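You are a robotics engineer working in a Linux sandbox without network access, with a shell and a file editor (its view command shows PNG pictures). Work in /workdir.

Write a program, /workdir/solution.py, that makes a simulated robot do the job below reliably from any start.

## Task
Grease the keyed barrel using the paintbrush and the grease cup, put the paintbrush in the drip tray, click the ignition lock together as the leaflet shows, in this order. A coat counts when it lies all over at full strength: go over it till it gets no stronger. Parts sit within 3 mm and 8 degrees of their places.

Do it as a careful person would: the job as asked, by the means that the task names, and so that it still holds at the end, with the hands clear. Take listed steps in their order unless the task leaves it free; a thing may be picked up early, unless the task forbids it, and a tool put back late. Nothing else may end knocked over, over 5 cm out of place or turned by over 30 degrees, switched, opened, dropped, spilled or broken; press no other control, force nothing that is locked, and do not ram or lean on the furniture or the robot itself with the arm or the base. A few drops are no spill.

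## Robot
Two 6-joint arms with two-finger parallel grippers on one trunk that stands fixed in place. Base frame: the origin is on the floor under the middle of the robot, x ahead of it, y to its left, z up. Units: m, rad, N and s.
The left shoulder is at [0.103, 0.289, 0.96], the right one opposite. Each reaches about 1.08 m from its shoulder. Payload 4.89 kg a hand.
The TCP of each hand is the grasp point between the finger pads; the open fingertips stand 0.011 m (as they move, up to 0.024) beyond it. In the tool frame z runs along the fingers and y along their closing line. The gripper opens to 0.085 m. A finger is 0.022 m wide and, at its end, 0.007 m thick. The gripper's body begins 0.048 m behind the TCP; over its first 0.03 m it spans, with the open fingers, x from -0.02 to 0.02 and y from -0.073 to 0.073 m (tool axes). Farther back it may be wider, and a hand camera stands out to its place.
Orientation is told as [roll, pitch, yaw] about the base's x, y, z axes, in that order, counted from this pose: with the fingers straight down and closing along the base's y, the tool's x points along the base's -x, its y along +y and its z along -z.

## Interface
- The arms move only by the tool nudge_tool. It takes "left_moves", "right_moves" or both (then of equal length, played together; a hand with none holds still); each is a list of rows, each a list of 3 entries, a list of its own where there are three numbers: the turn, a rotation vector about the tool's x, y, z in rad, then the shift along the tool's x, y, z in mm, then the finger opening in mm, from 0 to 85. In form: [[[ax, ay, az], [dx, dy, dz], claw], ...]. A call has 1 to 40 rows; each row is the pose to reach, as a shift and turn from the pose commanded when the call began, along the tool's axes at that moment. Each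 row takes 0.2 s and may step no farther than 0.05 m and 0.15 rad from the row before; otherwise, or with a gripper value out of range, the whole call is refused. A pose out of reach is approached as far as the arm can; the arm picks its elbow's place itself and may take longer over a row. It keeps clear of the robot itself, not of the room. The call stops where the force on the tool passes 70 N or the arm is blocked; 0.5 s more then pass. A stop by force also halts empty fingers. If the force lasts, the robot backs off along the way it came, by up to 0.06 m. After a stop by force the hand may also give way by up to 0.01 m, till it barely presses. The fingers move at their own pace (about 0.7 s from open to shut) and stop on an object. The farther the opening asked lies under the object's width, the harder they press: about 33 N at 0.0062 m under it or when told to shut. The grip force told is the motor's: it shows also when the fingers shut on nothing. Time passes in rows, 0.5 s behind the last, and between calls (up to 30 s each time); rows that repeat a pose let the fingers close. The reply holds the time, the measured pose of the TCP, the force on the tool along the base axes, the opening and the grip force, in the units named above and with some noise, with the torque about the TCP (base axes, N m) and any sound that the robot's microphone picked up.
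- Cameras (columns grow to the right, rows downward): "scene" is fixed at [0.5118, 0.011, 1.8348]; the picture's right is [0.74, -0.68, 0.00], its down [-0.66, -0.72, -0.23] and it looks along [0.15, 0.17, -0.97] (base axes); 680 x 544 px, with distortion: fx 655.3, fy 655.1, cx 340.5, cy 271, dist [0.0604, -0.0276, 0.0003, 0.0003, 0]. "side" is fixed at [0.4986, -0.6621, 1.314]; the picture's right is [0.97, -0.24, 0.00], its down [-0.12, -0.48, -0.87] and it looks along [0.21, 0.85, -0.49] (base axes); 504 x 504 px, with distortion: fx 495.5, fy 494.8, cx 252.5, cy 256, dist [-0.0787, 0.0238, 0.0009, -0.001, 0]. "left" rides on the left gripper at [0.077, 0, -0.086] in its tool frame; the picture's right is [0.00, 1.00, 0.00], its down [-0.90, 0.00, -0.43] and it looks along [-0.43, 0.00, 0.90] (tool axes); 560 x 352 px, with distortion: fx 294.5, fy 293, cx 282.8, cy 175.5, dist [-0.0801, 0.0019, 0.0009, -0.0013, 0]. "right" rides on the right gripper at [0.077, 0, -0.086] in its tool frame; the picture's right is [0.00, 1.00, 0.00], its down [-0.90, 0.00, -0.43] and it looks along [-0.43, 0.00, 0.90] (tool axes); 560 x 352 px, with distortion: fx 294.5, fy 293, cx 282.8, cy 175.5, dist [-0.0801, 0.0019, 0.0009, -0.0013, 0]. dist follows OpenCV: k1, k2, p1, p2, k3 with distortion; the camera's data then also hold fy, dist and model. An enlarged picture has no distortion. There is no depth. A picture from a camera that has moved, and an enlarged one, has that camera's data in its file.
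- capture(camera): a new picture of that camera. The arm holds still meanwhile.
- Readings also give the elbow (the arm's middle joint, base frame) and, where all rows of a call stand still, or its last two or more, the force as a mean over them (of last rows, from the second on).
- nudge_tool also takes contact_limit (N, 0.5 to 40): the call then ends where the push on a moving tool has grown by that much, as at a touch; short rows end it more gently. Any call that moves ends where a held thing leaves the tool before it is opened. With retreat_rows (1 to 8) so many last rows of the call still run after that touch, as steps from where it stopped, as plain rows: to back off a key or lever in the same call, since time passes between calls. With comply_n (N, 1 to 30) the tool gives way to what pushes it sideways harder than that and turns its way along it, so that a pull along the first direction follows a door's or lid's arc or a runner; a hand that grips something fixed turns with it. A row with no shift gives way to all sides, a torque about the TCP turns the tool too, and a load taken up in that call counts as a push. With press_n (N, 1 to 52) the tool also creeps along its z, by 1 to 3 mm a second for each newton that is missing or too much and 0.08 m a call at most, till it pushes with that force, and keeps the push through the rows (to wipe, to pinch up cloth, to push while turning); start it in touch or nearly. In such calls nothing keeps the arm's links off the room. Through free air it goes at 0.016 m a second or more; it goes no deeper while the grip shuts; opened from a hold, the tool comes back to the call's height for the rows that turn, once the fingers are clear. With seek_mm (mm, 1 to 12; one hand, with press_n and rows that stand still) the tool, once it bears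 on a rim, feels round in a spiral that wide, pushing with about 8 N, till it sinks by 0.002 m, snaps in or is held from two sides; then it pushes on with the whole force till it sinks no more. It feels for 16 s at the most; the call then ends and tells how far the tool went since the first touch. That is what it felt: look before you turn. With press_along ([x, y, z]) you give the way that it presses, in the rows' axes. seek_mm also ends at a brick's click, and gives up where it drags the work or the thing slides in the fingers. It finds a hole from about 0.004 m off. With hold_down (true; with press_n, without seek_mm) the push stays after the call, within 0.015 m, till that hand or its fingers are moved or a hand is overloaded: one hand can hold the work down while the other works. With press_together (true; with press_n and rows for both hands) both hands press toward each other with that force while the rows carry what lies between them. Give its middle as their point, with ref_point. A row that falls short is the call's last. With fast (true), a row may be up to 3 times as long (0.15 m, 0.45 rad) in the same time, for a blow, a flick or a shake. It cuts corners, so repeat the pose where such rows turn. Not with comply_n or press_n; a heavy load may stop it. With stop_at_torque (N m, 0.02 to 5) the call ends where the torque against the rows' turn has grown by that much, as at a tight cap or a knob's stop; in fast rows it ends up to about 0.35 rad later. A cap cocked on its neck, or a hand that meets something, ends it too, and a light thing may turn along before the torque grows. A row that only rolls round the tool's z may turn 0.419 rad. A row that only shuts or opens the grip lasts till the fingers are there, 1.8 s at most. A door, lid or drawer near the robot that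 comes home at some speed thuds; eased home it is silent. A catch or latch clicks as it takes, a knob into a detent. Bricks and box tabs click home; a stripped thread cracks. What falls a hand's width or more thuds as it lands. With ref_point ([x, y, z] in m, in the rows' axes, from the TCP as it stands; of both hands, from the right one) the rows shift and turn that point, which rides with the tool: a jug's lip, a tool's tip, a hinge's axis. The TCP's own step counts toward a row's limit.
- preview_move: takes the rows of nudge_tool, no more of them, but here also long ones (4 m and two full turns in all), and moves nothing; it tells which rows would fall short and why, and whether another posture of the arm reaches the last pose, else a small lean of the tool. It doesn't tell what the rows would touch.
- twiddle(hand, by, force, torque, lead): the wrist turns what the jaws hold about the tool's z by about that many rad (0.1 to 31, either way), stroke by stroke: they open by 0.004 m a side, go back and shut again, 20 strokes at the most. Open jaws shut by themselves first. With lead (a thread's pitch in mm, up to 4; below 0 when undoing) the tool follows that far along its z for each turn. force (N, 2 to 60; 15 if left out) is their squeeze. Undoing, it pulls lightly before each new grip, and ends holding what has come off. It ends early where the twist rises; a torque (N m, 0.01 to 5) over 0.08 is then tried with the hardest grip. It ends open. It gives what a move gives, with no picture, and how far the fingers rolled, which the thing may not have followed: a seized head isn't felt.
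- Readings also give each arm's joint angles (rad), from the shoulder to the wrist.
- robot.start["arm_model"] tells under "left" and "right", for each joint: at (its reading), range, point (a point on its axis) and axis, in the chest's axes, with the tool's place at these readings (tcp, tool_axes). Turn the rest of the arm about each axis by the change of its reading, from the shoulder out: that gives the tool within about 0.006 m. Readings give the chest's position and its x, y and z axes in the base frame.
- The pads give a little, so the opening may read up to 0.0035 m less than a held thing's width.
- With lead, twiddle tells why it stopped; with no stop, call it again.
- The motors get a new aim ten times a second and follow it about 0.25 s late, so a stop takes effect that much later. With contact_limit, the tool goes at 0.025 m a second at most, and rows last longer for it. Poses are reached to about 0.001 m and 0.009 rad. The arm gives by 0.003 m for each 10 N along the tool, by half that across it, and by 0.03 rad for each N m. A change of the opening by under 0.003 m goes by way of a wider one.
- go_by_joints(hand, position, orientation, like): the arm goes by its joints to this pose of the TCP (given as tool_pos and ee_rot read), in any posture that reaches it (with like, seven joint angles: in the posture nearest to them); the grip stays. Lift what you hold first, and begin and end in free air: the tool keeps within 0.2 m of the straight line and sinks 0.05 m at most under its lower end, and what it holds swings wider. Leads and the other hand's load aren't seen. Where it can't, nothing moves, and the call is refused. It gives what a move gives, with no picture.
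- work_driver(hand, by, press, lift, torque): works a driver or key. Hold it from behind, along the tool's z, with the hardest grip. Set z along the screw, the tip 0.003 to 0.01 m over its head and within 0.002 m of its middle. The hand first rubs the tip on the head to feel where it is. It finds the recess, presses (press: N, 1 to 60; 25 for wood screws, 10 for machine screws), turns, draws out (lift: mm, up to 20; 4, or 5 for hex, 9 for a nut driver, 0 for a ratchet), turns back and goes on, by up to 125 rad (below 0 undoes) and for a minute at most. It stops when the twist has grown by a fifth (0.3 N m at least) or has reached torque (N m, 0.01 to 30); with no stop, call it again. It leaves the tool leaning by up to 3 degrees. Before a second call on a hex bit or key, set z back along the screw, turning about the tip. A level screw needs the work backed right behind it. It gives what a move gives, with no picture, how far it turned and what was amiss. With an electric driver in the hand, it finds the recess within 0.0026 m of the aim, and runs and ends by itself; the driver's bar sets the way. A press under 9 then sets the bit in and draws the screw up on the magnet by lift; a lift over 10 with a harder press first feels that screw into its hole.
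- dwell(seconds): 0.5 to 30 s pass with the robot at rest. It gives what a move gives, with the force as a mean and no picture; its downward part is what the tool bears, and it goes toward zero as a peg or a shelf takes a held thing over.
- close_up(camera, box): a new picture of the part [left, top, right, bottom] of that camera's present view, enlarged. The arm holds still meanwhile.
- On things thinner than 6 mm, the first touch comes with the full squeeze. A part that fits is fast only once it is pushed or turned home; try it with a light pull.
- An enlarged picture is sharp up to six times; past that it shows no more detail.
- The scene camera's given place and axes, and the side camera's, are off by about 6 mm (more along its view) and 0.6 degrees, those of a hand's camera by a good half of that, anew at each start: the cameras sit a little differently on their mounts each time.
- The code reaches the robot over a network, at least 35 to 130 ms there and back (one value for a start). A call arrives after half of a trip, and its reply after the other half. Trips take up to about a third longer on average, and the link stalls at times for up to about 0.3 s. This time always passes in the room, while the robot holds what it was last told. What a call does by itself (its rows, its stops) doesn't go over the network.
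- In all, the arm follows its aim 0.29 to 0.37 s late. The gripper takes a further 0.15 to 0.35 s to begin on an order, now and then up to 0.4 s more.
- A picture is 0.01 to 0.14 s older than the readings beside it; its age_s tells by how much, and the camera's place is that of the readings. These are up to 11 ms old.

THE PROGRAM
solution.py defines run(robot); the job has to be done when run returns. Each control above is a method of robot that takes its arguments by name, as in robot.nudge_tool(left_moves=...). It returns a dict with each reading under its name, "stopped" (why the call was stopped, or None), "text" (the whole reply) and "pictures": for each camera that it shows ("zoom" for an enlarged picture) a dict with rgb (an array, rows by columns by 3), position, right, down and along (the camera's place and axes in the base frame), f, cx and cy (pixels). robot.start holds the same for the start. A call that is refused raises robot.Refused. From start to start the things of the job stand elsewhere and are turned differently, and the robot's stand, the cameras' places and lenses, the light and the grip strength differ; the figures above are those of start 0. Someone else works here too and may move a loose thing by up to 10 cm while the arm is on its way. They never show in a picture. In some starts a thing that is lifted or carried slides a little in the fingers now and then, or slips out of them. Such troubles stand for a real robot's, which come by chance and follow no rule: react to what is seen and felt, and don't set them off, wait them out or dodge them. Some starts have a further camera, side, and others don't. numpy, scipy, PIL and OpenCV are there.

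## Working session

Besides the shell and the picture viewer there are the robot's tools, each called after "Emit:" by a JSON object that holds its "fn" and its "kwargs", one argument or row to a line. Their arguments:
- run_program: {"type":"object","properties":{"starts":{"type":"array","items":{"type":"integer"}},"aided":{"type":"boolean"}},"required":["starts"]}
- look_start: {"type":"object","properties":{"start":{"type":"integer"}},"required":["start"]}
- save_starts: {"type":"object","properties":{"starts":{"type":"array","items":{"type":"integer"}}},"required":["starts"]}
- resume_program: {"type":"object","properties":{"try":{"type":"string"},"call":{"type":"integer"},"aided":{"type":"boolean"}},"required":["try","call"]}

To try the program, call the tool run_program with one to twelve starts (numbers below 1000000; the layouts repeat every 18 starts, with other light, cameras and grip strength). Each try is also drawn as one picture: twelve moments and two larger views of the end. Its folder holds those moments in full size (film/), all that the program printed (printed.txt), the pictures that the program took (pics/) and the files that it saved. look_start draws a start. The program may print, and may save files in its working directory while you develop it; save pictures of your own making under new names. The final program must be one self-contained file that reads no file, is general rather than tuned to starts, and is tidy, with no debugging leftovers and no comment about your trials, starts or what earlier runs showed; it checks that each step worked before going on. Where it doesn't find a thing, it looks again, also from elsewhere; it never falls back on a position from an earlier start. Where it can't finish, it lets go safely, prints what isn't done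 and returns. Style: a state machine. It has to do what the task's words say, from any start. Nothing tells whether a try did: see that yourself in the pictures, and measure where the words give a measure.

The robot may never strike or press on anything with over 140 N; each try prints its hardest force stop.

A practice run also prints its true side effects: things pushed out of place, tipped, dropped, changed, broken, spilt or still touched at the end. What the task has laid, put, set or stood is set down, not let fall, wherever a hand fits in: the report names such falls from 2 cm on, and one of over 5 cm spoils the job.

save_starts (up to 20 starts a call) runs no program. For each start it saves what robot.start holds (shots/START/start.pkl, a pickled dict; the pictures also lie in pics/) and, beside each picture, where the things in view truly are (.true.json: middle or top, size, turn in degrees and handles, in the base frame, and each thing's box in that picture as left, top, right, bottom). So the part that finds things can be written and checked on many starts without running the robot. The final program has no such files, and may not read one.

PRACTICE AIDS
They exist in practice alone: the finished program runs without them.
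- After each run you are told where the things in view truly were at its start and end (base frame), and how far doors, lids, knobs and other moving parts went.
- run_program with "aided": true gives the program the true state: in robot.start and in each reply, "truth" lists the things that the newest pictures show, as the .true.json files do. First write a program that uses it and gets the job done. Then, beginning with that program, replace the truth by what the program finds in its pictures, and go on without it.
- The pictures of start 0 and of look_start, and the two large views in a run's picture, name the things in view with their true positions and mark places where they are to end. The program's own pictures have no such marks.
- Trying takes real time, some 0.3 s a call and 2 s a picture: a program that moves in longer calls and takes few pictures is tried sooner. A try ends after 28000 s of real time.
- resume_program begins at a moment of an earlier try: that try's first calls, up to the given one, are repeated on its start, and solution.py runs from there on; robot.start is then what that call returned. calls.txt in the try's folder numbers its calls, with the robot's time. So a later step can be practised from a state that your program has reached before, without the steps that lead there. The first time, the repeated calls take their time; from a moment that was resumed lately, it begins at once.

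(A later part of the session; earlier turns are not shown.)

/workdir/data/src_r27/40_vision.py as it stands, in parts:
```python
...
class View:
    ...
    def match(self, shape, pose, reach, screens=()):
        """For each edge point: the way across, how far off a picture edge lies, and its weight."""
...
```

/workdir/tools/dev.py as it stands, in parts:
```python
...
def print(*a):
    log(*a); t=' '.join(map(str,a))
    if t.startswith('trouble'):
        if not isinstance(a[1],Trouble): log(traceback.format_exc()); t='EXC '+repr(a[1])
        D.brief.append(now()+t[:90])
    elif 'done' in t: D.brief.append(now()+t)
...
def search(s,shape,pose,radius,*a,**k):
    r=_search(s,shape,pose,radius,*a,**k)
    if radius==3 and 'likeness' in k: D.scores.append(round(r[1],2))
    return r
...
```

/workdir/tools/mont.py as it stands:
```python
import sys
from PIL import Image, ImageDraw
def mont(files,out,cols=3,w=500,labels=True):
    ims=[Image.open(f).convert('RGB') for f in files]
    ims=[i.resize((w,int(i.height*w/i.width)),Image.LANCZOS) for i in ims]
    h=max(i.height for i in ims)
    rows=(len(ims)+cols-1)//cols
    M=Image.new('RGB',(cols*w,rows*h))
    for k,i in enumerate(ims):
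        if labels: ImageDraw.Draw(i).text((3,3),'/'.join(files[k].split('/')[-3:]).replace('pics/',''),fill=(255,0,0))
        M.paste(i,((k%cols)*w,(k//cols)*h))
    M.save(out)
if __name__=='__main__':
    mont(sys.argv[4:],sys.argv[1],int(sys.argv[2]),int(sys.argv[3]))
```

```bash
cd /workdir; mkdir -p data/r28; for s in 20 23 24 25 26 27 28 29 30 31 32 35; do cp runs/028_start$s/log.txt data/r28/log$s.txt; cp runs/028_start$s/rec.pkl data/r28/rec$s.pkl; done; cat > tools/lg.sh <<'EOF'
#!/bin/bash
# lg.sh file from to
awk -v a=$2 -v b=$3 '{n=substr($2,2)+0} n>=a && n<=b' $1 | grep -v "scores\|lined up\|stopped in row.*changed by\|eased" | cut -c1-${4:-190}
EOF
chmod +x tools/lg.sh; tools/lg.sh data/r28/log23.txt 70 130; echo; tools/lg.sh data/r28/log24.txt 55 125; for s in 23 24 32; do grep -B3 "slipped" data/r28/log$s.txt | cut -c1-150; done
```

```text
 220.6 #72      feel left free [ 25.1 205.1  23.1] t90 y-55 F[-0.4 -0.4  0.7] left [ 0.1 -0.   0.2]
 225.8 #75     weigh keyed barrel [ 24.8 204.5  23.1] t90 y-56 s0.54 v2 tool d[-0.7  0.4  0.1][-0.   0.2  0.8] | err[-0.4 -0.3  0.9] Tt90 Ty-53.0
 232.2 #79      feel left touched [ 24.9 205.8  15.7] t90 y-55 F[0.5 0.5 0.3] left [  0.3  -1.  -10.5]
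 232.2 #79      let go left w=12.8
 244.1 #86     inspect keyed barrel [ 25.3 203.5  16.8] t93 y-56 s0.56 raw0.56 guess[  0.8 189.   16. ] | err[-0.2  0.1  0.3] Tt94 Ty-75.0
 244.1 #86     grip keyed barrel left c5.2 w13.6 a65 z13 lean28 goal [ 25.3 205.    8. ] t0 y-13
 261.8 #88     refine keyed barrel [ 24.3 203.1  16.8] t93 y-56 s0.63 d[-1.  -0.4  0. ][ 0.1 -0.2  0.1] | err[-1.2 -0.3  0.3] Tt94 Ty-75.0
 269.9 #94     gripped w=12.9 f=38
 276.2 #96       ~ ['stopped in row 21 (left hand): the held thing left the tool; the commanded pose is now the measured one']
 276.2 #96   trouble: the keyed barrel slipped out of the left hand
 276.2 #96     276 s  RECOVER
 278.8 #98     279 s  SURVEY
 301.6 #110    inspect keyed barrel [ 26.  177.7  18. ] t94 y-19 s0.54 raw0.54 guess[ 13.6 146.6  18. ] | err[-0.1  0.   0.9] Tt94 Ty-49.0
 301.6 #110    302 s  TAKE_BARREL
 301.6 #110    grip keyed barrel left c4.8 w13.6 a65 z13 lean29 goal [ 25.3 205.    8. ] t0 y-9
 322.8 #112    refine keyed barrel [ 24.8 175.9  17.9] t94 y-19 s0.65 d[-1.2 -1.8 -0. ][-0.2  0.   0.1] | err[-1.1 -1.9  1. ] Tt94 Ty-49.0
 329.3 #116    gripped w=12.9 f=38
 337.1 #119     feel left free [ 24.3 204.3  16. ] t0 y-9 F[ 0.1 -0.1  0.2] left [ 0.9  0.8 -0.1]
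 342.4 #122    weigh keyed barrel [ 24.2 203.7  14.8] t0 y-8 s0.61 v2 tool d[-0.6  0.5  1.2][ 0.2  0.3 -0.1] | err[-0.7 -0.4  1.1] Tt1 Ty82.0
 346.6 #124     feel left touched [ 25.2 204.8   8.9] t0 y-8 F[-0.2  0.8  0.6] left [  0.1   0.1 -10.9]
 346.6 #124     let go left w=12.9

 166.6 #55     inspect ignition housing [ 15.5 141.4   7.9] t0 y115 s0.71 raw0.71 guess[ 15.  138.7  28.4] | err[-0.6  0.3 -0.5] Tt0 Ty25.0
 181.9 #59     inspect face cap [-140.7  151.7   -0.4] t1 y-103 s0.77 raw0.77 guess[-140.   149.7    5.4] | err[ 0.1 -0.3 -0.1] Tt0 Ty25.0
 201.3 #63     inspect keyed barrel [-195.5  -56.5    0.9] t0 y132 s0.61 raw0.61 guess[-195.1  -56.    29.4] | err[0.3 0.3 0.2] Tt0 Ty-138.0
 201.3 #63     201 s  TAKE_BARREL
 201.3 #63     grip keyed barrel left c0.0 w6.4 a0 z40 lean0 goal [-124.2  250.4   -0.1] t0 y-180
 216.6 #66     refine keyed barrel [-196.   -56.3    0.9] t0 y133 s0.64 d[-0.5  0.1  0. ][-0.2  0.2  1.2] | err[-0.1  0.5  0.2] Tt0 Ty-138.0
 224.9 #71     gripped w=6.4 f=27
 226.3 #72     226 s  TAKE_BRUSH
 226.3 #72     grip paintbrush right c4.6 w8.0 a60 z100 lean30 goal [115.6  42.6  22.9] t90 y-8
 226.3 #72      make way left
 236.9 #75     refine paintbrush [-124.5   51.6   25. ] t90 y-0 s0.68 d[-0.6 -0.8  0. ][-0.2  0.  -0. ] | err[-0.5 -1.9  0.7] Tt0 Ty90.0
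 244.8 #80     gripped w=7.9 f=28
 246.4 #81     246 s  GREASE
 246.4 #81     spot [-124.2  250.4   61.9]
 250.5 #82   trouble: the keyed barrel slipped out of the left hand
 250.5 #82     250 s  RECOVER
 251.3 #83       ~ ['stopped in row 1 (left hand): the held thing left the tool; the commanded pose is now the measured one']
 256.2 #86      feel right free [-123.9   42.8   40.8] t90 y-0 F[ 0.1 -1.   0.6] left [-0.6 -0.3  0.2]
 262.8 #89      feel right touched [-125.4   42.5   26. ] t90 y0 F[-0.7 -0.2  0.5] left [ -0.1  -0.1 -11.1]
 262.8 #89      let go right w=7.9
 266.7 #92     267 s  SURVEY
 297.0 #104    inspect keyed barrel [-124.3  249.8   -0.2] t0 y121 s0.63 raw0.63 guess[-123.3  246.3   29.2] | err[-0.2 -0.3 -0.9] Tt0 Ty-150.0
 297.0 #104    297 s  TAKE_BARREL
 297.0 #104    grip keyed barrel left c0.1 w6.4 a0 z40 lean0 goal [-124.2  250.4   -0.1] t0 y-180
 306.3 #106    refine keyed barrel [-124.5  249.5   -0.2] t0 y121 s0.65 d[-0.2 -0.2  0. ][-0.   0.   0.2] | err[-0.4 -0.5 -0.9] Tt0 Ty-150.0
 315.2 #112    gripped w=6.4 f=27
 316.6 #113  trouble: the keyed barrel slipped out of the left hand
 316.6 #113    317 s  RECOVER
 317.6 #114      ~ ['stopped in row 2 (left hand): the held thing left the tool; the commanded pose is now the measured one']
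 319.0 #115    319 s  SURVEY
 261.8 #88     refine keyed barrel [ 24.3 203.1  16.8] t93 y-56 s0.63 d[-1.  -0.4  0. ][ 0.1 -0.2  0.1] | err[-1.2 -0.3  0.3] Tt94 Ty-75.0
 269.9 #94     gripped w=12.9 f=38
 276.2 #96       ~ ['stopped in row 21 (left hand): the held thing left the tool; the commanded pose is now the measured one']
 276.2 #96   trouble: the keyed barrel slipped out of the left hand
--
 459.5 #172    weigh keyed barrel [ 26.  203.8  48.8] t3 y-68 s0.53 v2 tool d[-1.   0.1  3.4][-0.6 -2.7 -0. ] | err[-1.8  3.8  6. ] Tt2 Ty22.0
 467.7 #177     press 1 {'rows': 10, 'hold_down': True} [ 19.2 199.2  69.7] t90 y-46 F[-1.7 -1.5 -0.6]
 474.1 #178      ~ ['stopped in row 30 (left hand): the held thing left the tool; the commanded pose is now the measured one']
 474.1 #178  trouble: the keyed barrel slipped out of the left hand
--
 646.9 #253    weigh keyed barrel [ 24.6 204.9  53.3] t1 y112 s0.53 v2 tool d[ 0.2  0.2 -1.3][0.1 0.6 0. ] | err[-0.5  0.1  1.6] Tt0 Ty22.0
 657.4 #257     press 1 {'rows': 10, 'hold_down': True} [ 19.9 200.1  69.7] t90 y-45 F[-1.4  0.  -0.1]
 676.7 #261      ~ ['stopped in row 19 (left hand): the held thing left the tool; the commanded pose is now the measured one']
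 676.7 #261  trouble: the keyed barrel slipped out of the left hand
--
 780.8 #315     press 1 {'rows': 10, 'hold_down': True} [ 19.8 199.9  69.6] t90 y-45 F[-0.7  0.6  0.7]
 802.3 #322    weigh paintbrush [ 10.5 191.1  70.2] t90 y-46 s0.51 v2 tool d[-0.4 -0.3  0. ][-0.   0.1  0.1] | err[ 0.2 -1.3  0.5] Tt19 Ty44.0
 802.3 #322    weigh keyed barrel [ 24.2 205.8  52. ] t1 y-68 s0.56 v2 tool d[ 0.7 -0.1  0.1][-0.   0.5  0. ] | err[0.4 0.4 1.3] Tt0 Ty-158.0
 804.5 #323  trouble: the keyed barrel slipped out of the left hand
--
 898.8 #372    weigh keyed barrel [ 26.4 206.8  53.2] t1 y112 s0.54 v2 tool d[ 0.5  0.4 -0.8][-0.1  0.3  0.1] | err[0.4 0.4 1.6] Tt1 Ty-158.0
 905.7 #376     press 1 {'rows': 10, 'hold_down': True} [ 19.2 200.6  69.2] t90 y-45 F[ 0.7 -0.3 -0.9]
 927.4 #380      ~ ['stopped in row 31 (left hand): the held thing left the tool; the commanded pose is now the measured one']
 927.4 #380  trouble: the keyed barrel slipped out of the left hand
--
1205.2 #502      MOVED drip tray [ 865. -105.  747.] [ 870. -105.  744.] -91.0 -92.0 None
1207.3 #504   1207 s  STAND_BARREL
1210.5 #505      ~ ['stopped in row 12 (left hand): the held thing left the tool; the commanded pose is now the measured one']
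1210.5 #505  trouble: the keyed barrel slipped out of the left hand
 244.8 #80     gripped w=7.9 f=28
 246.4 #81     246 s  GREASE
 246.4 #81     spot [-124.2  250.4   61.9]
 250.5 #82   trouble: the keyed barrel slipped out of the left hand
--
 297.0 #104    grip keyed barrel left c0.1 w6.4 a0 z40 lean0 goal [-124.2  250.4   -0.1] t0 y-180
 306.3 #106    refine keyed barrel [-124.5  249.5   -0.2] t0 y121 s0.65 d[-0.2 -0.2  0. ][-0.   0.   0.2] | err[-0.4 -0.5 -0.9] Tt0 Ty-150.0
 315.2 #112    gripped w=6.4 f=27
 316.6 #113  trouble: the keyed barrel slipped out of the left hand
--
 565.5 #219    weigh keyed barrel [-124.3  249.6   44.8] t0 y-61 s0.52 v2 tool d[ 0.7  0.1 -0.4][-0.1 -0.  -0. ] | err[ 0.7 -1.3  3.1] Tt0 Ty29.0
 572.2 #222     press 1 {'rows': 10, 'hold_down': True} [-127.6  245.1   62. ] t90 y-38 F[-1.  -1.   0.1]
 576.4 #223      ~ ['stopped in row 18 (left hand): the held thing left the tool; the commanded pose is now the measured one']
 576.4 #223  trouble: the keyed barrel slipped out of the left hand
--
 747.7 #298    weigh keyed barrel [-124.   251.3   46.4] t1 y-61 s0.59 v2 tool d[ 0.6  0.3 -2.1][-0.3  0.9 -0.1] | err[-0.   0.8  1.6] Tt1 Ty30.0
 756.5 #303     press 1 {'rows': 10, 'hold_down': True} [-129.1  244.6   61.5] t90 y-38 F[-0.4 -0.2  0.4]
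 758.9 #304      ~ ['stopped in row 9 (left hand): the held thing left the tool; the commanded pose is now the measured one']
 758.9 #304  trouble: the keyed barrel slipped out of the left hand
--
 992.5 #405    weigh keyed barrel [-124.   249.5   46. ] t0 y-61 s0.61 v2 tool d[ 0.9  0.1 -1.9][-0.1  0.6  0. ] | err[ 0.9 -0.4  1.3] Tt1 Ty-151.0
1002.2 #409     press 1 {'rows': 10, 'hold_down': True} [-128.4  244.2   61.9] t90 y-38 F[ 0.1 -1.  -0.2]
1008.4 #410      ~ ['stopped in row 28 (left hand): the held thing left the tool; the commanded pose is now the measured one']
1008.4 #410  trouble: the keyed barrel slipped out of the left hand
--
1184.6 #483    weigh keyed barrel [-124.9  250.3   44.1] t0 y138 s0.63 v2 tool d[ 0.1  0.1 -0.2][-0.  -0.4  0. ] | err[-0.1  0.5  1.4] Tt0 Ty-131.0
1184.6 #484    strength 1 [[64, 52, 42, 42, 47, 60], [61, 50, 41, 42, 47, 58]]
1194.6 #486      ~ ['stopped in row 28 (left hand): the held thing left the tool; the commanded pose is now the measured one']
1194.6 #486  trouble: the keyed barrel slipped out of the left hand
--
1407.9 #570     feel right touched [ -31.9 -172.5   37.2] t18 y41 F[0.9 0.2 0.8] left [ -1.4  -3.2 -10.9]
1418.6 #576    weigh paintbrush [-140.3  233.    61.1] t90 y-38 s0.40 v2 tool d[0.7 0.2 0.3][-0.   0.3 -0.1] | err[1.7 2.8 3.9] Tt37 Ty51.0
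1418.6 #576    weigh keyed barrel [-124.5  250.7   43.5] t0 y119 s0.48 v2 tool d[ 0.4 -0.   0.1][ 0.   0.3 -0. ] | err[-0.5  0.6  1.7] Tt0 Ty29.0
1423.2 #577  trouble: the keyed barrel slipped out of the left hand
--
1528.3 #626    weigh keyed barrel [-124.   251.2   45.7] t1 y119 s0.52 v2 tool d[ 0.9  0.2 -1.9][-0.1  0.6 -0. ] | err[-0.   0.7  1. ] Tt0 Ty29.0
1537.0 #631     press 1 {'rows': 10, 'hold_down': True} [-129.2  244.1   62.3] t90 y-38 F[-0.5  0.5  0.1]
1555.9 #635      ~ ['stopped in row 14 (left hand): the held thing left the tool; the commanded pose is now the measured one']
1555.9 #635  trouble: the keyed barrel slipped out of the left hand
 341.5 #121     feel right free [ -24.6 -190.2   46.1] t18 y39 F[ 0.3 -0.2  0.7] left [ 0.  -0.3 -0.2]
 344.2 #122      ~ ['stopped in row 10 (right hand): the force on the tool changed by as much as was asked; the commanded pose now ']
 344.2 #122     feel right touched [ -25.3 -189.6   38.7] t18 y39 F[ 0.5 -0.4 -0.2] left [  0.7  -0.9 -12.8]
 351.1 #124  trouble: the keyed barrel slipped out of the left hand
--
 515.7 #193    weigh keyed barrel [-35.3 293.9  39.8] t0 y141 s0.57 v2 tool d[-1.4 -0.1  4.6][-0.1  0.1 -0.1] | err[-0.5 -0.1  1.7] Tt0 Ty-129.0
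 515.7 #194    strength 1 [[67, 53, 45, 46, 54, 66], [63, 51, 45, 45, 51, 60]]
 522.3 #196      ~ ['stopped in row 16 (left hand): the held thing left the tool; the commanded pose is now the measured one']
 522.3 #196  trouble: the keyed barrel slipped out of the left hand
--
 624.9 #243    weigh keyed barrel [-35.1 294.9  44.3] t1 y-57 s0.32 v2 tool d[-0.2  0.3 -0.4][-0.1  0.8  0. ] | err[-0.1 -0.4  2.3] Tt0 Ty-147.0
 637.3 #247     press 1 {'rows': 10, 'hold_down': True} [-40.6 286.9  62.4] t90 y-35 F[-0.2 -1.1  0.1]
 643.5 #248      ~ ['stopped in row 28 (left hand): the held thing left the tool; the commanded pose is now the measured one']
 643.5 #248  trouble: the keyed barrel slipped out of the left hand
```

```bash
cd /workdir; cat > tmp/t51.py <<'EOF'
import re,glob
for f in sorted(glob.glob('data/r2[78]/log*.txt')):
    held={}; tot={}; sl={}
    cur=None
    for l in open(f):
        m=re.match(r'\s*([\d.]+) #(\d+)\s+(.*)',l)
        if not m: continue
        t=float(m[1]); s=m[3]
        g=re.match(r'grip (.*?) (left|right) c',s)
        if g: cur=(g[2],g[1])
        if s.startswith('gripped'): held[cur[0]]=(cur[1],t)
        g=re.match(r'let go (left|right)',s) or re.search(r'slipped out of the (left|right)',s)
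        if g and g[1] in held:
            n,t0=held.pop(g[1]); k='barrel' if 'barrel' in n else 'brush' if 'brush' in n else 'other'+g[1][0]
            tot[k]=tot.get(k,0)+t-t0; sl[k]=sl.get(k,0)+('slipped' in s)
    print(f,{k:(round(tot[k]),sl[k]) for k in tot})
EOF
python3 tmp/t51.py; tools/lg.sh data/r28/log20.txt 40 70; tools/lg.sh data/r28/log20.txt 225 262
```

```text
data/r27/log0.txt {'barrel': (615, 4), 'brush': (515, 0), 'otherr': (44, 0), 'otherl': (58, 0)}
data/r27/log1.txt {'barrel': (344, 1), 'brush': (278, 0), 'otherl': (103, 0)}
data/r27/log11.txt {'barrel': (873, 1), 'brush': (378, 0), 'otherl': (98, 1)}
data/r27/log13.txt {'barrel': (313, 3), 'brush': (245, 0)}
data/r27/log15.txt {'brush': (224, 0), 'barrel': (289, 0), 'otherl': (77, 0), 'otherr': (17, 0)}
data/r27/log16.txt {'barrel': (391, 1), 'brush': (318, 0), 'otherl': (100, 0), 'otherr': (18, 0)}
data/r27/log3.txt {'barrel': (305, 1), 'brush': (246, 0), 'otherl': (143, 2)}
data/r27/log5.txt {'barrel': (88, 0)}
data/r28/log20.txt {'brush': (224, 0), 'barrel': (265, 0), 'otherr': (21, 0), 'otherl': (19, 0)}
data/r28/log23.txt {'barrel': (650, 6), 'brush': (512, 0), 'otherr': (97, 0), 'otherl': (22, 0)}
data/r28/log24.txt {'barrel': (938, 8), 'brush': (786, 0), 'otherl': (145, 0)}
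data/r28/log25.txt {'brush': (216, 0), 'barrel': (275, 0), 'otherl': (212, 0), 'otherr': (16, 0)}
data/r28/log26.txt {'brush': (208, 0), 'barrel': (262, 0), 'otherr': (71, 0), 'otherl': (38, 0)}
data/r28/log27.txt {'brush': (212, 0), 'barrel': (244, 0)}
data/r28/log28.txt {'barrel': (221, 0), 'brush': (218, 0)}
data/r28/log29.txt {'barrel': (305, 0), 'brush': (224, 0), 'otherl': (81, 0), 'otherr': (17, 0)}
data/r28/log30.txt {'brush': (212, 0), 'barrel': (271, 0), 'otherl': (96, 0)}
data/r28/log31.txt {'brush': (213, 0), 'barrel': (278, 0), 'otherr': (95, 0), 'otherl': (18, 0)}
data/r28/log32.txt {'barrel': (501, 3), 'brush': (414, 0), 'otherl': (154, 0)}
data/r28/log35.txt {'brush': (201, 0), 'barrel': (267, 0), 'otherl': (94, 0)}
 109.8 #41     inspect switch base [-166.   304.7   -0.3] t0 y139 s0.72 raw0.72 guess[-160.9  296.7   11.2] | err[ 0.4 -0.3 -0.1] Tt0 Ty49.0
 127.2 #45     inspect contact rotor [108.6 153.2  -0.6] t0 y-0 s0.80 raw0.80 guess[105.9 151.5   8.9] | err[ 0.4  0.1 -0.7] Tt0 Ty7.0
 138.4 #49     inspect detent ring [ 49.5 285.7   5.4] t28 y-114 s0.87 raw0.87 guess[ 44.3 282.   11.8] | err[ 0.5  0.6 -1.1] Tt29 Ty-159.0
 151.5 #53     inspect ignition housing [  6.3 192.    8.2] t0 y89 s0.71 raw0.71 guess[  5.1 189.5  28.7] | err[ 0.1 -0.1 -0.1] Tt0 Ty179.0
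 176.9 #57     inspect face cap [-147.1  -97.5    6.7] t28 y-0 s0.90 raw0.90 guess[-150.   -98.6   13.3] | err[ 0.2  0.3 -0.5] Tt28 Ty18.0
 197.9 #61     inspect keyed barrel [-169.3  141.9    0.3] t0 y129 s0.66 raw0.66 guess[-168.8  139.2   29.4] | err[ 0.6 -0.2 -0.4] Tt0 Ty-141.0
 197.9 #61     198 s  TAKE_BARREL
 197.9 #61     grip keyed barrel left c0.1 w6.4 a0 z40 lean0 goal [-125.3  144.7   -0. ] t0 y-180
 206.3 #63     refine keyed barrel [-169.4  142.1    0.3] t0 y129 s0.66 d[-0.2  0.2  0. ][ 0.1 -0.  -0.4] | err[ 0.4 -0.1 -0.4] Tt0 Ty-141.0
 214.6 #68     gripped w=6.4 f=39
 216.0 #69     216 s  TAKE_BRUSH
 216.0 #69     grip paintbrush right c4.2 w8.0 a60 z100 lean30 goal [108.5  78.4  19.5] t90 y3
 572.9 #227    573 s  FIT_PART
 572.9 #227    grip contact rotor left c3.7 w22 a7 z13 lean7 goal [ 0.  0. 24.] t0 y-23
 587.3 #229    refine contact rotor [108.8 153.3  -0.5] t0 y-0 s0.83 d[0.2 0.1 0. ][-0.  0.  0.] | err[ 0.7  0.2 -0.6] Tt0 Ty7.0
 595.3 #234    gripped w=21.0 f=40
 601.0 #237     feel left free [ 0.6 -0.4 42.7] t0 y-23 F[-0.2 -0.2 -0.4] left [-0.7  0.5 -0.7]
 606.4 #240    weigh contact rotor [-0.7  0.4 44.1] t2 y-23 s0.62 v2 tool d[ 1.3  0.  -1.5][-0.2  1.8  0.4] | err[-0.6  0.1  1. ] Tt1 Ty-16.0
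 606.4 #240    refine switch base [-0.1  0.9 10.2] t0 y0 s0.55 d[-0.3  0.3 -0. ][-0.1 -0.   0.6] | err[-0.6 -0.2  0.3] Tt0 Ty-90.0
 614.0 #244     feel left touched [-0.4  0.4 24.8] t0 y-23 F[ 0.8 -0.3  0.9] left [ 0.5  0.4 -3.8]
 614.0 #244     let go left w=21.0
 618.2 #249    refine contact rotor [-0.4  0.4 24.3] t0 y-23 s0.67 d[-0.3 -0.5  0.3][ 0.1  0.2 -0. ] | err[-0.5  0.3  0.2] Tt0 Ty-16.0
 618.2 #249    618 s  SURVEY
 630.8 #257    631 s  FIT_PART
 630.8 #257  trouble: the detent ring cannot be taken where it lies
 630.8 #257    631 s  RECOVER
 648.5 #259    648 s  SURVEY
```

```bash
cd /workdir; tools/lg.sh data/r28/log27.txt 150 222; echo; tools/lg.sh data/r28/log28.txt 66 145
```

```text
 408.5 #153    weigh keyed barrel [-35.  114.4  51. ] t0 y125 s0.57 v2 tool d[-0.6  0.1  0.3][0.1 0.1 0. ] | err[-0.1  0.2  1.9] Tt1 Ty35.0
 408.5 #154    strength 1 [[66, 56, 43, 44, 49, 63], [57, 47, 39, 39, 42, 53]]
 418.3 #158    weigh keyed barrel [-35.4 116.2  52. ] t0 y-55 s0.55 v2 tool d[ 0.8 -0.4 -0.2][ 0.2 -0.2  0. ] | err[-0.4  0.3  1.9] Tt1 Ty-145.0
 418.3 #159    strength -1 [[65, 53, 43, 43, 51, 64], [58, 45, 38, 37, 44, 54]]
 418.3 #159    418 s  STOW_BRUSH
 423.5 #161    refine drip tray [103.8 -89.6  -1.9] t0 y-9 s0.49 d[0.3 0.5 0. ][ 0.2 -0.  -7.4] | err[ 1.7  0.2 -0.3] Tt0 Ty-90.0
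 428.0 #163     feel right free [125.9  39.4  31.5] t90 y-9 F[ 0.8 -0.5 -0.4] left [-1.3 -0.2 -0.6]
 432.7 #166     feel right touched [124.3  39.7  23. ] t90 y-9 F[-0.5 -0.2  0. ] left [-0.7 -0.3 -9.6]
 432.7 #166     let go right w=6.9
 436.2 #169    436 s  STAND_BARREL
 441.1 #171     feel left free [-34.7 115.7  15.8] t0 y0 F[ 0.2  0.  -0.5] left [-0.1 -0.8  0.2]
 443.9 #174    weigh keyed barrel [-34.4 116.   15.5] t0 y0 s0.59 v2 tool d[-0.3  0.2  0.4][-0.1  0.1  0. ] | err[-0.3 -0.1  1.5] Tt0 Ty-90.0
 448.9 #177     feel left touched [-33.9 116.    9.1] t0 y0 F[-0.2  0.5  0.4] left [ -0.6  -0.6 -11.1]
 448.9 #177     let go left w=6.4
 461.8 #184    inspect keyed barrel [-33.8 116.1   9. ] t0 y-180 s0.69 raw0.69 guess[-34.  115.9  38.5] | err[ 0. -0.  1.] Tt0 Ty-90.0
 461.8 #184    462 s  SURVEY
 491.0 #196    inspect drip tray [102.3 -90.3  -1.9] t0 y179 s0.00 raw0.77 guess[101.4 -90.9   6.1] | err[ 0.2 -0.5 -0.3] Tt0 Ty-90.0
 500.6 #200    inspect drip tray [133.8 -94.2  -2. ] t0 y166 s0.54 raw0.54 guess[133.9 -95.1   6. ] | err[31.7 -4.4 -0.4] Tt0 Ty-90.0
 525.4 #210    inspect drip tray [ 112.  -105.2   -2.2] t0 y-0 s0.60 raw0.60 guess[ 113.5 -106.7    5.7] | err[  9.9 -15.3  -0.7] Tt0 Ty-90.0
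 525.4 #210    525 s  TAKE_BRUSH
 525.4 #210  trouble: the paintbrush cannot be taken where it lies
 525.4 #210    525 s  RECOVER
 530.0 #212    530 s  SURVEY
 539.4 #220    539 s  TAKE_BRUSH
 539.4 #220  trouble: the paintbrush cannot be taken where it lies
 539.4 #220    539 s  RECOVER
 546.6 #222    547 s  SURVEY

 210.8 #70     gripped w=6.5 f=28
 212.2 #71     212 s  TAKE_BRUSH
 212.2 #71     grip paintbrush right c5.4 w8.0 a60 z84 lean30 goal [105.4  28.6  22.5] t90 y7
 219.2 #73     refine paintbrush [-124.3   51.1   25.4] t90 y-0 s0.66 d[-1.  -1.4 -0. ][-0.1  0.   0.1] | err[-0.4 -2.6  1. ] Tt0 Ty90.0
 226.0 #77     gripped w=7.4 f=29
 227.3 #78     227 s  GREASE
 227.3 #78     spot [-34.4 145.1  70. ]
 235.2 #81     refine grease cup [ -27.4 -197.3   -0.1] t0 y-4 s0.49 d[-0.4  0.6  0.1][-0.1  0.1  0. ] | err[0.5 0.6 0. ] Tt0 Ty-89.0
 240.0 #83      feel right free [ -27.4 -197.2   45.5] t18 y38 F[ 0.5 -0.1 -0.1] left [ 0.3 -0.1  0.3]
 242.2 #84      feel right touched [ -27.4 -197.2   40.3] t18 y38 F[ 0.4 -0.2 -0.2] left [  0.3  -0.1 -14.5]
 252.7 #90     weigh paintbrush [-50.3 131.1  69.9] t86 y-46 s0.45 v2 tool d[-0.6  0.1  2. ][0.2 4.3 0.5] | err[-1.1  0.7  9. ] Tt4 Ty44.0
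 252.7 #90     weigh keyed barrel [-33.  144.6  53.2] t1 y112 s0.66 v2 tool d[ 0.1  0.2 -1.6][-0.3  0.2 -0.1] | err[-0.3  0.3  1.7] Tt1 Ty22.0
 261.3 #93      press 1 {'rows': 10, 'hold_down': True} [-40.2 140.7  70.1] t90 y-46 F[ 0.3 -0.3 -1. ]
 284.8 #100    weigh paintbrush [-50.1 131.3  68.1] t89 y-46 s0.46 v2 tool d[0.4 0.3 0.9][ 0.   0.7 -0.2] | err[-1.5  0.   7.7] Tt7 Ty45.0
 284.8 #100    weigh keyed barrel [-33.7 143.6  51.2] t0 y-68 s0.67 v2 tool d[ 0.3 -0.   0.2][-0.1 -0.3 -0. ] | err[ 0.3 -0.7  1.8] Tt1 Ty-158.0
 291.5 #103     press 1 {'rows': 10, 'hold_down': True} [-38.3 139.8  70.7] t90 y-46 F[-0.3  0.4  0.2]
 311.6 #110    weigh keyed barrel [-33.9 145.   52.5] t0 y-50 s0.55 v2 tool d[-0.1  0.1 -0.7][-0.4 -0.4  0. ] | err[ 0.2 -0.1  2. ] Tt0 Ty-140.0
 311.6 #111    strength -1 [[66, 56, 43, 44, 48, 63], [60, 48, 39, 38, 42, 53]]
 321.5 #115    weigh keyed barrel [-34.9 144.8  52.3] t0 y130 s0.56 v2 tool d[-0.1 -0.1 -0.2][ 0.2 -0.2  0. ] | err[-0.  -0.4  1.8] Tt0 Ty40.0
 321.5 #116    strength 1 [[67, 55, 41, 42, 46, 59], [60, 49, 40, 38, 40, 51]]
 321.5 #116    322 s  GREASE
 321.5 #116    spot [-34.4 145.1  70. ]
 334.9 #119    refine grease cup [ -28.2 -198.    -0.1] t0 y-4 s0.54 d[-0.8 -0.7 -0. ][-0. -0.  0.] | err[-0.3 -0.1 -0. ] Tt0 Ty-89.0
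 339.7 #121     feel right free [ -28.8 -197.5   45.2] t18 y39 F[ 0.9 -0.5 -1. ] left [ 0.7 -0.2  0.7]
 342.0 #122     feel right touched [ -27.8 -197.1   38.8] t18 y39 F[0.2 0.4 0.7] left [ -0.3  -0.6 -12.9]
 352.5 #128    weigh paintbrush [-47.1 126.9  77.8] t95 y-48 s0.43 v2 tool d[-5.2 -4.9 -6.3][ 0.2 -5.5  2.3] | err[-0.3  1.3  3. ] Tt8 Ty45.0
 352.5 #128    weigh keyed barrel [-34.8 145.6  51.2] t0 y-69 s0.51 v2 tool d[0.2 0.2 0.4][-0.2  0.4  0. ] | err[ 0.3 -0.4  1.7] Tt0 Ty-158.0
 362.2 #132     press 1 {'rows': 10, 'hold_down': True} [-39.1 140.3  70.6] t90 y-46 F[ 0.5 -0.2 -0.3]
 384.2 #139    weigh paintbrush [-73.4  94.2   3.4] t44 y-46 s0.34 v2 tool d[70.6 -6.4 38.2][ 0.3 46.9  0.3] | err[ 2.5 -3.  30. ] Tt9 Ty47.0
 384.2 #139    weigh keyed barrel [-34.8 147.2  55.6] t1 y112 s0.45 v2 tool d[ 1.9 -0.1 -3.7][ 0.6 -0.5  0. ] | err[-0.8  2.3  5.1] Tt0 Ty22.0
 395.2 #141      MOVED switch base [673.  58. 752.] [671.  87. 752.] 145.0 132.0 0
 395.2 #141      ~ ['the right forearm leant on something, up to 64 N', 'hardest press of base, trunk or arm so far: 61 N', 'stops so far: 1', 'stopped in row 7 (right hand): the arm was blo
 395.2 #141  trouble: the right arm did not arrive: stopped in row 7 (right hand): the arm was blocked (forearm on something outside); the commanded pose is now the measured one
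 395.2 #141    395 s  RECOVER
 396.5 #142      ~ ['the right forearm leant on something, up to 10 N', 'hardest press of base, trunk or arm so far: 61 N', 'stops so far: 1']
 397.9 #143      ~ ['the right forearm leant on something, up to 5 N', 'hardest press of base, trunk or arm so far: 61 N', 'stops so far: 1']
 397.9 #143  trouble: there is no room to put down the paintbrush
 397.9 #143    398 s  RECOVER
 399.2 #144      ~ ['the right forearm leant on something, up to 5 N', 'hardest press of base, trunk or arm so far: 61 N', 'stops so far: 1']
 400.5 #145      ~ ['the right forearm leant on something, up to 5 N', 'hardest press of base, trunk or arm so far: 61 N', 'stops so far: 1']
 400.5 #145  trouble: there is no room to put down the paintbrush
 400.5 #145    400 s  RECOVER
```

```bash
cd /workdir; grep -h "refine drip" data/r2[678]/log*.txt | cut -c1-170; tools/lg.sh data/r28/log29.txt 225 310; ls runs/028_start28/ | grep -E "v01(28|39)|v0090"
```

```text
 413.2 #159    refine drip tray [105.7 -89.9  -1.6] t0 y-1 s0.58 d[ 2.6 -0.9  0. ][ 0.1  0.  -0.7] | err[ 3.6 -0.1 -1. ] Tt0 Ty-90.0
1215.6 #471    refine drip tray [107.6 -92.5  -1.5] t0 y0 s0.55 d[ 4.2 -2.8  0. ][0.1 0.1 0.1] | err[ 5.3 -2.6 -0.6] Tt0 Ty-90.0
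 558.2 #219    refine drip tray [ 96.  -86.2  -1.5] t0 y176 s0.65 d[-1.  -0.5  0.2][ 0.4 -0.1  0.1] | err[-2.2 -0.3 -0.4] Tt0 Ty-94.0
2196.2 #859    refine drip tray [112.2 -94.   -1.9] t0 y-5 s0.68 d[10.3 -1.   0. ][ 0.4 -0.  -2.7] | err[11.1 -1.1 -0.9] Tt0 Ty-92.0
 425.9 #164    refine drip tray [146.9 -56.9  -1.9] t0 y1 s0.64 d[ 0.4 -1.7  0. ][-0.1 -0.   0. ] | err[ 1.6 -2.9 -0.9] Tt0 Ty-87.0
 600.9 #233    refine drip tray [115.6 -95.2  -2.1] t0 y179 s0.54 d[-1.3  0.6  0. ][ 0.3 -0.1 -0.3] | err[-0.6 -0.4 -0.4] Tt0 Ty-90.0
 619.9 #242    refine drip tray [  99.1 -102.4   -2. ] t0 y2 s0.56 d[ -4.7 -12.9  -0. ][-0.2  0.1  1.9] | err[ -3.  -12.6  -0.6] Tt0 Ty-90.0
 444.3 #164    refine drip tray [120.2 -54.3  -1.8] t0 y3 s0.57 d[ 3.9 -2.5  0. ][0.2 0.2 0. ] | err[ 5.  -1.5 -0.9] Tt0 Ty93.0
1195.6 #497    refine drip tray [106.7 -91.1  -2. ] t0 y177 s0.63 d[ 8.3 -3.  -0.1][-0.1  0.1 -2.6] | err[ 7.7 -3.2 -1.1] Tt0 Ty-91.0
1749.8 #716    refine drip tray [ 96.7 -87.   -1.6] t0 y172 s0.75 d[-0.5 -0.4  0. ][ 0.   0.1 -0.3] | err[-1.4 -0.  -0.7] Tt0 Ty-98.0
 429.9 #158    refine drip tray [110.1 -80.1  -1.9] t0 y-1 s0.51 d[0.4 0.3 0. ][0.2 0.  0.1] | err[ 2.   0.7 -0.5] Tt0 Ty-91.0
 411.1 #155    refine drip tray [109.3 -78.   -1.8] t0 y-9 s0.53 d[-0.5  0.5  0. ][  0.2  -0.  -10. ] | err[ 1.2 -0.1 -0.7] Tt0 Ty-89.0
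 423.5 #161    refine drip tray [103.8 -89.6  -1.9] t0 y-9 s0.49 d[0.3 0.5 0. ][ 0.2 -0.  -7.4] | err[ 1.7  0.2 -0.3] Tt0 Ty-90.0
 559.7 #212    refine drip tray [103.1 -91.4  -1.9] t0 y-9 s0.53 d[0.5 0.6 0. ][ 0.2 -0.  -7.7] | err[ 2.   1.4 -0.7] Tt0 Ty-92.0
 782.4 #321    refine drip tray [ 108.3 -102.6   -2. ] t0 y173 s0.55 d[  7.6 -10.5  -0.1][-0.1  0.2 -5.3] | err[ 6.2 -9.8 -0.8] Tt0 Ty-92.0
 423.8 #162    refine drip tray [109.4 -93.5  -1.8] t0 y177 s0.64 d[ 0.2 -0.4 -0.1][-0.4  0.   0.2] | err[ 1.3 -1.5 -0.8] Tt0 Ty-94.0
 428.8 #165    refine drip tray [131.7 -45.2  -1.6] t0 y-0 s0.70 d[-2.8  0.4  0.1][-0.  -0.1  0.3] | err[-1.5  0.9 -0.8] Tt0 Ty-90.0
 873.9 #348    refine drip tray [ 99.  -97.6  -2.1] t0 y-0 s0.61 d[-4.3 -7.9 -0. ][-0.1 -0.  -0.1] | err[-3.2 -7.6 -0.5] Tt0 Ty-90.0
 420.1 #158    refine drip tray [ 99.2 -95.2  -1.8] t0 y180 s0.62 d[-2.2 -3.6  0. ][ 0.3 -0.1 -0.5] | err[-3.  -5.2 -1. ] Tt0 Ty-90.0
 585.0 #228     feel left touched [ -6.5 130.2   9.1] t0 y0 F[ 0.  -1.  -1.2] left [  0.9  -0.3 -11.1]
 585.0 #228     let go left w=6.5
 598.0 #235    inspect keyed barrel [ -6.  130.3   8.4] t0 y-179 s0.68 raw0.68 guess[ -6.4 130.2  38.5] | err[-0.   0.2  0. ] Tt0 Ty90.0
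 598.0 #235    598 s  SURVEY
 627.1 #247    inspect drip tray [100.7 -92.1  -1.9] t0 y178 s0.78 raw0.78 guess[100.7 -92.9   6. ] | err[-1.4  0.7 -0.7] Tt0 Ty-92.0
 642.5 #251    inspect paintbrush [124.   33.8  15.1] t89 y-11 s0.66 raw0.67 guess[ 99.6 -92.8  14.8] | err[-5.1 -2.4  9.7] Tt47 Ty79.0
 642.5 #251    642 s  TAKE_BRUSH
 642.5 #251    grip paintbrush right c2.6 w7.6 a90 z120 lean1 goal [104.9  38.3   9.8] t90 y-2
 649.4 #253    refine paintbrush [127.2  28.1  15.1] t90 y-11 s0.79 d[ 3.1 -5.8 -0. ][ 0.2 -0.   0.3] | err[-1.3 -8.3  9.3] Tt47 Ty79.0
 655.8 #257     let go right w=0.1
 659.3 #260  trouble: the right hand did not get hold of the paintbrush
 659.3 #260    659 s  RECOVER
 661.9 #262    662 s  SURVEY
 686.2 #273    inspect paintbrush [126.4  34.2  14.6] t89 y-12 s0.70 raw0.70 guess[ 99.6 -92.8  14.8] | err[-4.2 -1.8 10.4] Tt47 Ty79.0
 686.2 #273    686 s  TAKE_BRUSH
 686.2 #273    grip paintbrush right c2.6 w7.6 a90 z120 lean1 goal [104.9  38.3   9.8] t90 y-2
 694.0 #275    refine paintbrush [127.3  28.6  14.5] t89 y-11 s0.80 d[ 0.9 -5.6 -0. ][ 0.2 -0.   0.9] | err[-1.3 -7.7  9.8] Tt47 Ty79.0
 701.1 #280     let go right w=0.0
 704.8 #283  trouble: the right hand did not get hold of the paintbrush
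 704.8 #283    705 s  RECOVER
 707.4 #285    707 s  SURVEY
 729.5 #296    inspect paintbrush [126.4  34.4  14.5] t89 y-12 s0.70 raw0.70 guess[ 99.6 -92.8  14.8] | err[-4.2 -1.5 10.1] Tt47 Ty79.0
 729.5 #296    730 s  TAKE_BRUSH
 729.5 #296    grip paintbrush right c2.6 w7.6 a90 z120 lean1 goal [104.9  38.3   9.8] t90 y-2
 737.7 #298    refine paintbrush [131.   16.4  14.5] t89 y-12 s0.61 d[  4.6 -18.1  -0. ][ 0.  -0.   0.2] | err[  0.8 -19.7  10.1] Tt47 Ty79.0
 737.7 #298  trouble: the paintbrush has moved
 737.7 #298    738 s  RECOVER
 740.5 #300    740 s  SURVEY
v0090_wei_rrel.jpg
v0090_wei_rush.jpg
v0128_wei_rrel.jpg
v0128_wei_rush.jpg
v0139_wei_rrel.jpg
v0139_wei_rush.jpg
```

```bash
cd /workdir; tools/lg.sh data/r28/log25.txt 195 275; echo; tools/lg.sh data/r28/log31.txt 345 385; python3 tools/mont.py tmp/m.jpg 1 1400 runs/028_start28/v0090_wei_rush.jpg runs/028_start28/v0128_wei_rush.jpg runs/028_start28/v0139_wei_rush.jpg
```

```text
 511.4 #196    gripped w=31.8 f=29
 521.4 #199     feel left free [-0.5  0.5 25.5] t0 y0 F[ 0.1 -0.2 -0.1] left [ 0.3 -0.4  0.5]
 526.8 #202    weigh switch base [-0.7  0.1 26.6] t1 y20 s0.52 v2 tool d[ 0.  -0.3 -1. ][  0.3  -0.7 -19.7] | err[-14.7  -5.4   1.2] Tt0 Ty109.0
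 531.3 #204     feel left touched [-0.4  0.6 17.1] t0 y-0 F[ 0.  -0.5  0.5] left [  0.2  -0.2 -10. ]
 533.6 #205     press 8 {'rows': 8} [-0.1  0.5 17. ] t0 y-0 F[-2.5 -0.2  7.1]
 536.4 #209    weigh switch base [-0.2 -0.  17.2] t0 y5 s0.55 v2 tool d[-0.3  0.1 -0.1][ 0.  -0.2 -4.8] | err[-14.7  -0.8   0.7] Tt1 Ty89.0
 545.0 #210      ~ ['the left tool went since the first touch: [0.0009, -0.0022, 0.0003]', 'stopped in row 8 (left hand): it sank and bears again, or is held from two sides; the commanded po
 545.0 #210     press 8 {'rows': 8, 'seek_mm': 3} [ 0.6 -1.8 17.4] t0 y6 F[-1.2  0.9  1. ]
 545.0 #212    weigh switch base [ 0.5 -1.6 17.5] t1 y3 s0.56 v2 tool d[ 0.2 -0.1 -0.1][0.3 0.2 3.5] | err[-14.9  -1.2   1.1] Tt1 Ty91.0
 547.8 #215    weigh switch base [ 0.8 -1.2 25.1] t1 y-1 s0.55 v2 tool d[ 0.1  0.1 -0. ][-0.1  0.1  3.2] | err[-14.6  -0.4   0.8] Tt1 Ty91.0
 554.3 #219     feel left touched [-0.1  1.1 17.2] t0 y-0 F[ 0.4 -0.4  1.2] left [ -0.   -0.2 -10. ]
 556.7 #220     press 8 {'rows': 8} [-0.3  0.8 17. ] t1 y-0 F[-0.1  1.3  7.5]
 559.5 #224    weigh switch base [-0.2  0.6 16.9] t0 y5 s0.55 v2 tool d[-0.4  0.1  0.3][-0.1 -0.  -5.5] | err[-14.7  -1.3   0.5] Tt1 Ty92.0
 567.5 #225      ~ ['the left tool went since the first touch: [0.0018, -0.0015, 0.0003]', 'stopped in row 8 (left hand): it sank and bears again, or is held from two sides; the commanded po
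 567.5 #225     press 8 {'rows': 8, 'seek_mm': 3} [ 1.  -1.  17.2] t0 y6 F[-1.5  0.4  0.9]
 567.5 #227    weigh switch base [ 1.1 -0.9 17.4] t1 y5 s0.56 v2 tool d[ 0.1  0.1 -0.1][ 0.1 -0.2  0.9] | err[-15.3  -1.7   1. ] Tt0 Ty92.0
 570.1 #230    weigh switch base [ 1.5 -1.8 26.3] t0 y4 s0.51 v2 tool d[ 0.1 -0.2  0. ][-0.1  0.1  1.2] | err[-14.9  -1.5   0.9] Tt0 Ty92.0
 574.4 #232     feel left touched [ 0.3  0.8 17.1] t0 y0 F[0.4 0.  0.9] left [-0.6 -0.  -9.9]
 576.7 #233     press 8 {'rows': 8} [ 0.7  0.5 17. ] t0 y0 F[-1.7  1.3  6.5]
 580.9 #238    weigh switch base [ 0.3  0.6 17.1] t0 y6 s0.55 v2 tool d[-0.2 -0.1 -0. ][ 0.1 -0.2 -5.8] | err[-15.2  -1.3   0.6] Tt1 Ty88.0
 599.5 #239      ~ ['the left tool went since the first touch: [0.001, -0.0016, 0.0001]']
 599.5 #239     press 8 {'rows': 8, 'seek_mm': 3} [ 1.1 -1.1 17.2] t0 y6 F[-5.4  0.8  7.9]
 602.3 #243    weigh switch base [ 1.  -0.9 17.4] t1 y4 s0.57 v2 tool d[ 0.1  0.  -0.2][0.3 0.6 2.9] | err[-15.4  -0.7   1. ] Tt1 Ty91.0
 605.0 #244  trouble: the switch base does not go into its place
 605.0 #244    605 s  RECOVER
 613.1 #248     feel left free [-140.6  249.5    7.9] t0 y0 F[ 0.  -0.1  0. ] left [ 0.5  0.5 -0.4]
 616.4 #251    weigh switch base [-140.7  249.6    7.9] t0 y0 s0.53 v2 tool d[ 0.1  0.  -0.1][0.  0.  0.1] | err[-15.1   0.4   0.5] Tt1 Ty87.0
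 623.6 #255     feel left touched [-140.2  250.4    0.6] t0 y-0 F[ 1.5 -0.2  0.3] left [  0.   -0.4 -11.1]
 623.6 #255     let go left w=31.8
 635.0 #262    inspect switch base [-139.8  250.5   -0.1] t0 y176 s0.73 raw0.73 guess[-147.5  250.4   12.9] | err[ 0.4 -0.2  0.5] Tt0 Ty86.0
 635.0 #262    635 s  SURVEY
 647.3 #270    647 s  FIT_PART
 647.3 #270    grip switch base left c1.0 w32.4 a0 z13 lean0 goal [ 0.  0. 10.] t0 y0
 667.0 #272    refine switch base [-139.9  250.7   -0. ] t0 y176 s0.74 d[-0.1  0.1  0.1][ 0.  -0.1 -0.1] | err[ 0.3 -0.1  0.6] Tt0 Ty86.0

 785.8 #345     let go right w=29.1
 789.4 #350    refine face cap [ 0.9 -0.1 63.3] t1 y-150 s0.70 d[ 0.3 -0.1  0.3][-0.2 -0.5 -0. ] | err[ 0.6 -0.   0.6] Tt0 Ty-56.0
 789.4 #350    789 s  SURVEY
 801.2 #358    801 s  FIT_PART
 801.2 #358    grip keyed barrel right c0.0 w6.4 a0 z42 lean0 goal [ 0.  0. 39.] t0 y0
 809.6 #359  trouble: the right arm did not arrive: it fell short
 809.6 #359    810 s  RECOVER
 812.4 #361    812 s  SURVEY
 818.5 #368    818 s  FIT_PART
 818.5 #368    grip keyed barrel right c0.0 w6.4 a0 z42 lean0 goal [ 0.  0. 39.] t0 y0
 827.0 #370    refine keyed barrel [-125.4  145.6    0.2] t0 y45 s0.66 d[-0.2 -0.4  0. ][-0.   0.1 -0.1] | err[-0.3 -0.3 -0.5] Tt0 Ty-45.0
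 835.4 #376    gripped w=6.3 f=38
 841.4 #379     feel right free [-1.1  1.7 84.1] t0 y0 F[-0.6 -0.5  0.2] left [ 1.1 -1.5 -1.1]
 846.7 #382    weigh keyed barrel [-1.4  1.7 84.6] t1 y0 s0.58 v2 tool d[ 0.5  0.4 -0.6][-0.7  0.2  0. ] | err[-0.5 -0.6  0.8] Tt1 Ty-90.0
 846.7 #382    refine ignition housing [ 0.4 -0.1 29.5] t0 y1 s0.58 d[-0.1 -0.1 -0. ][ 0.1 -0.  -1. ] | err[ 0.2 -0.2  0.1] Tt0 Ty91.0
```

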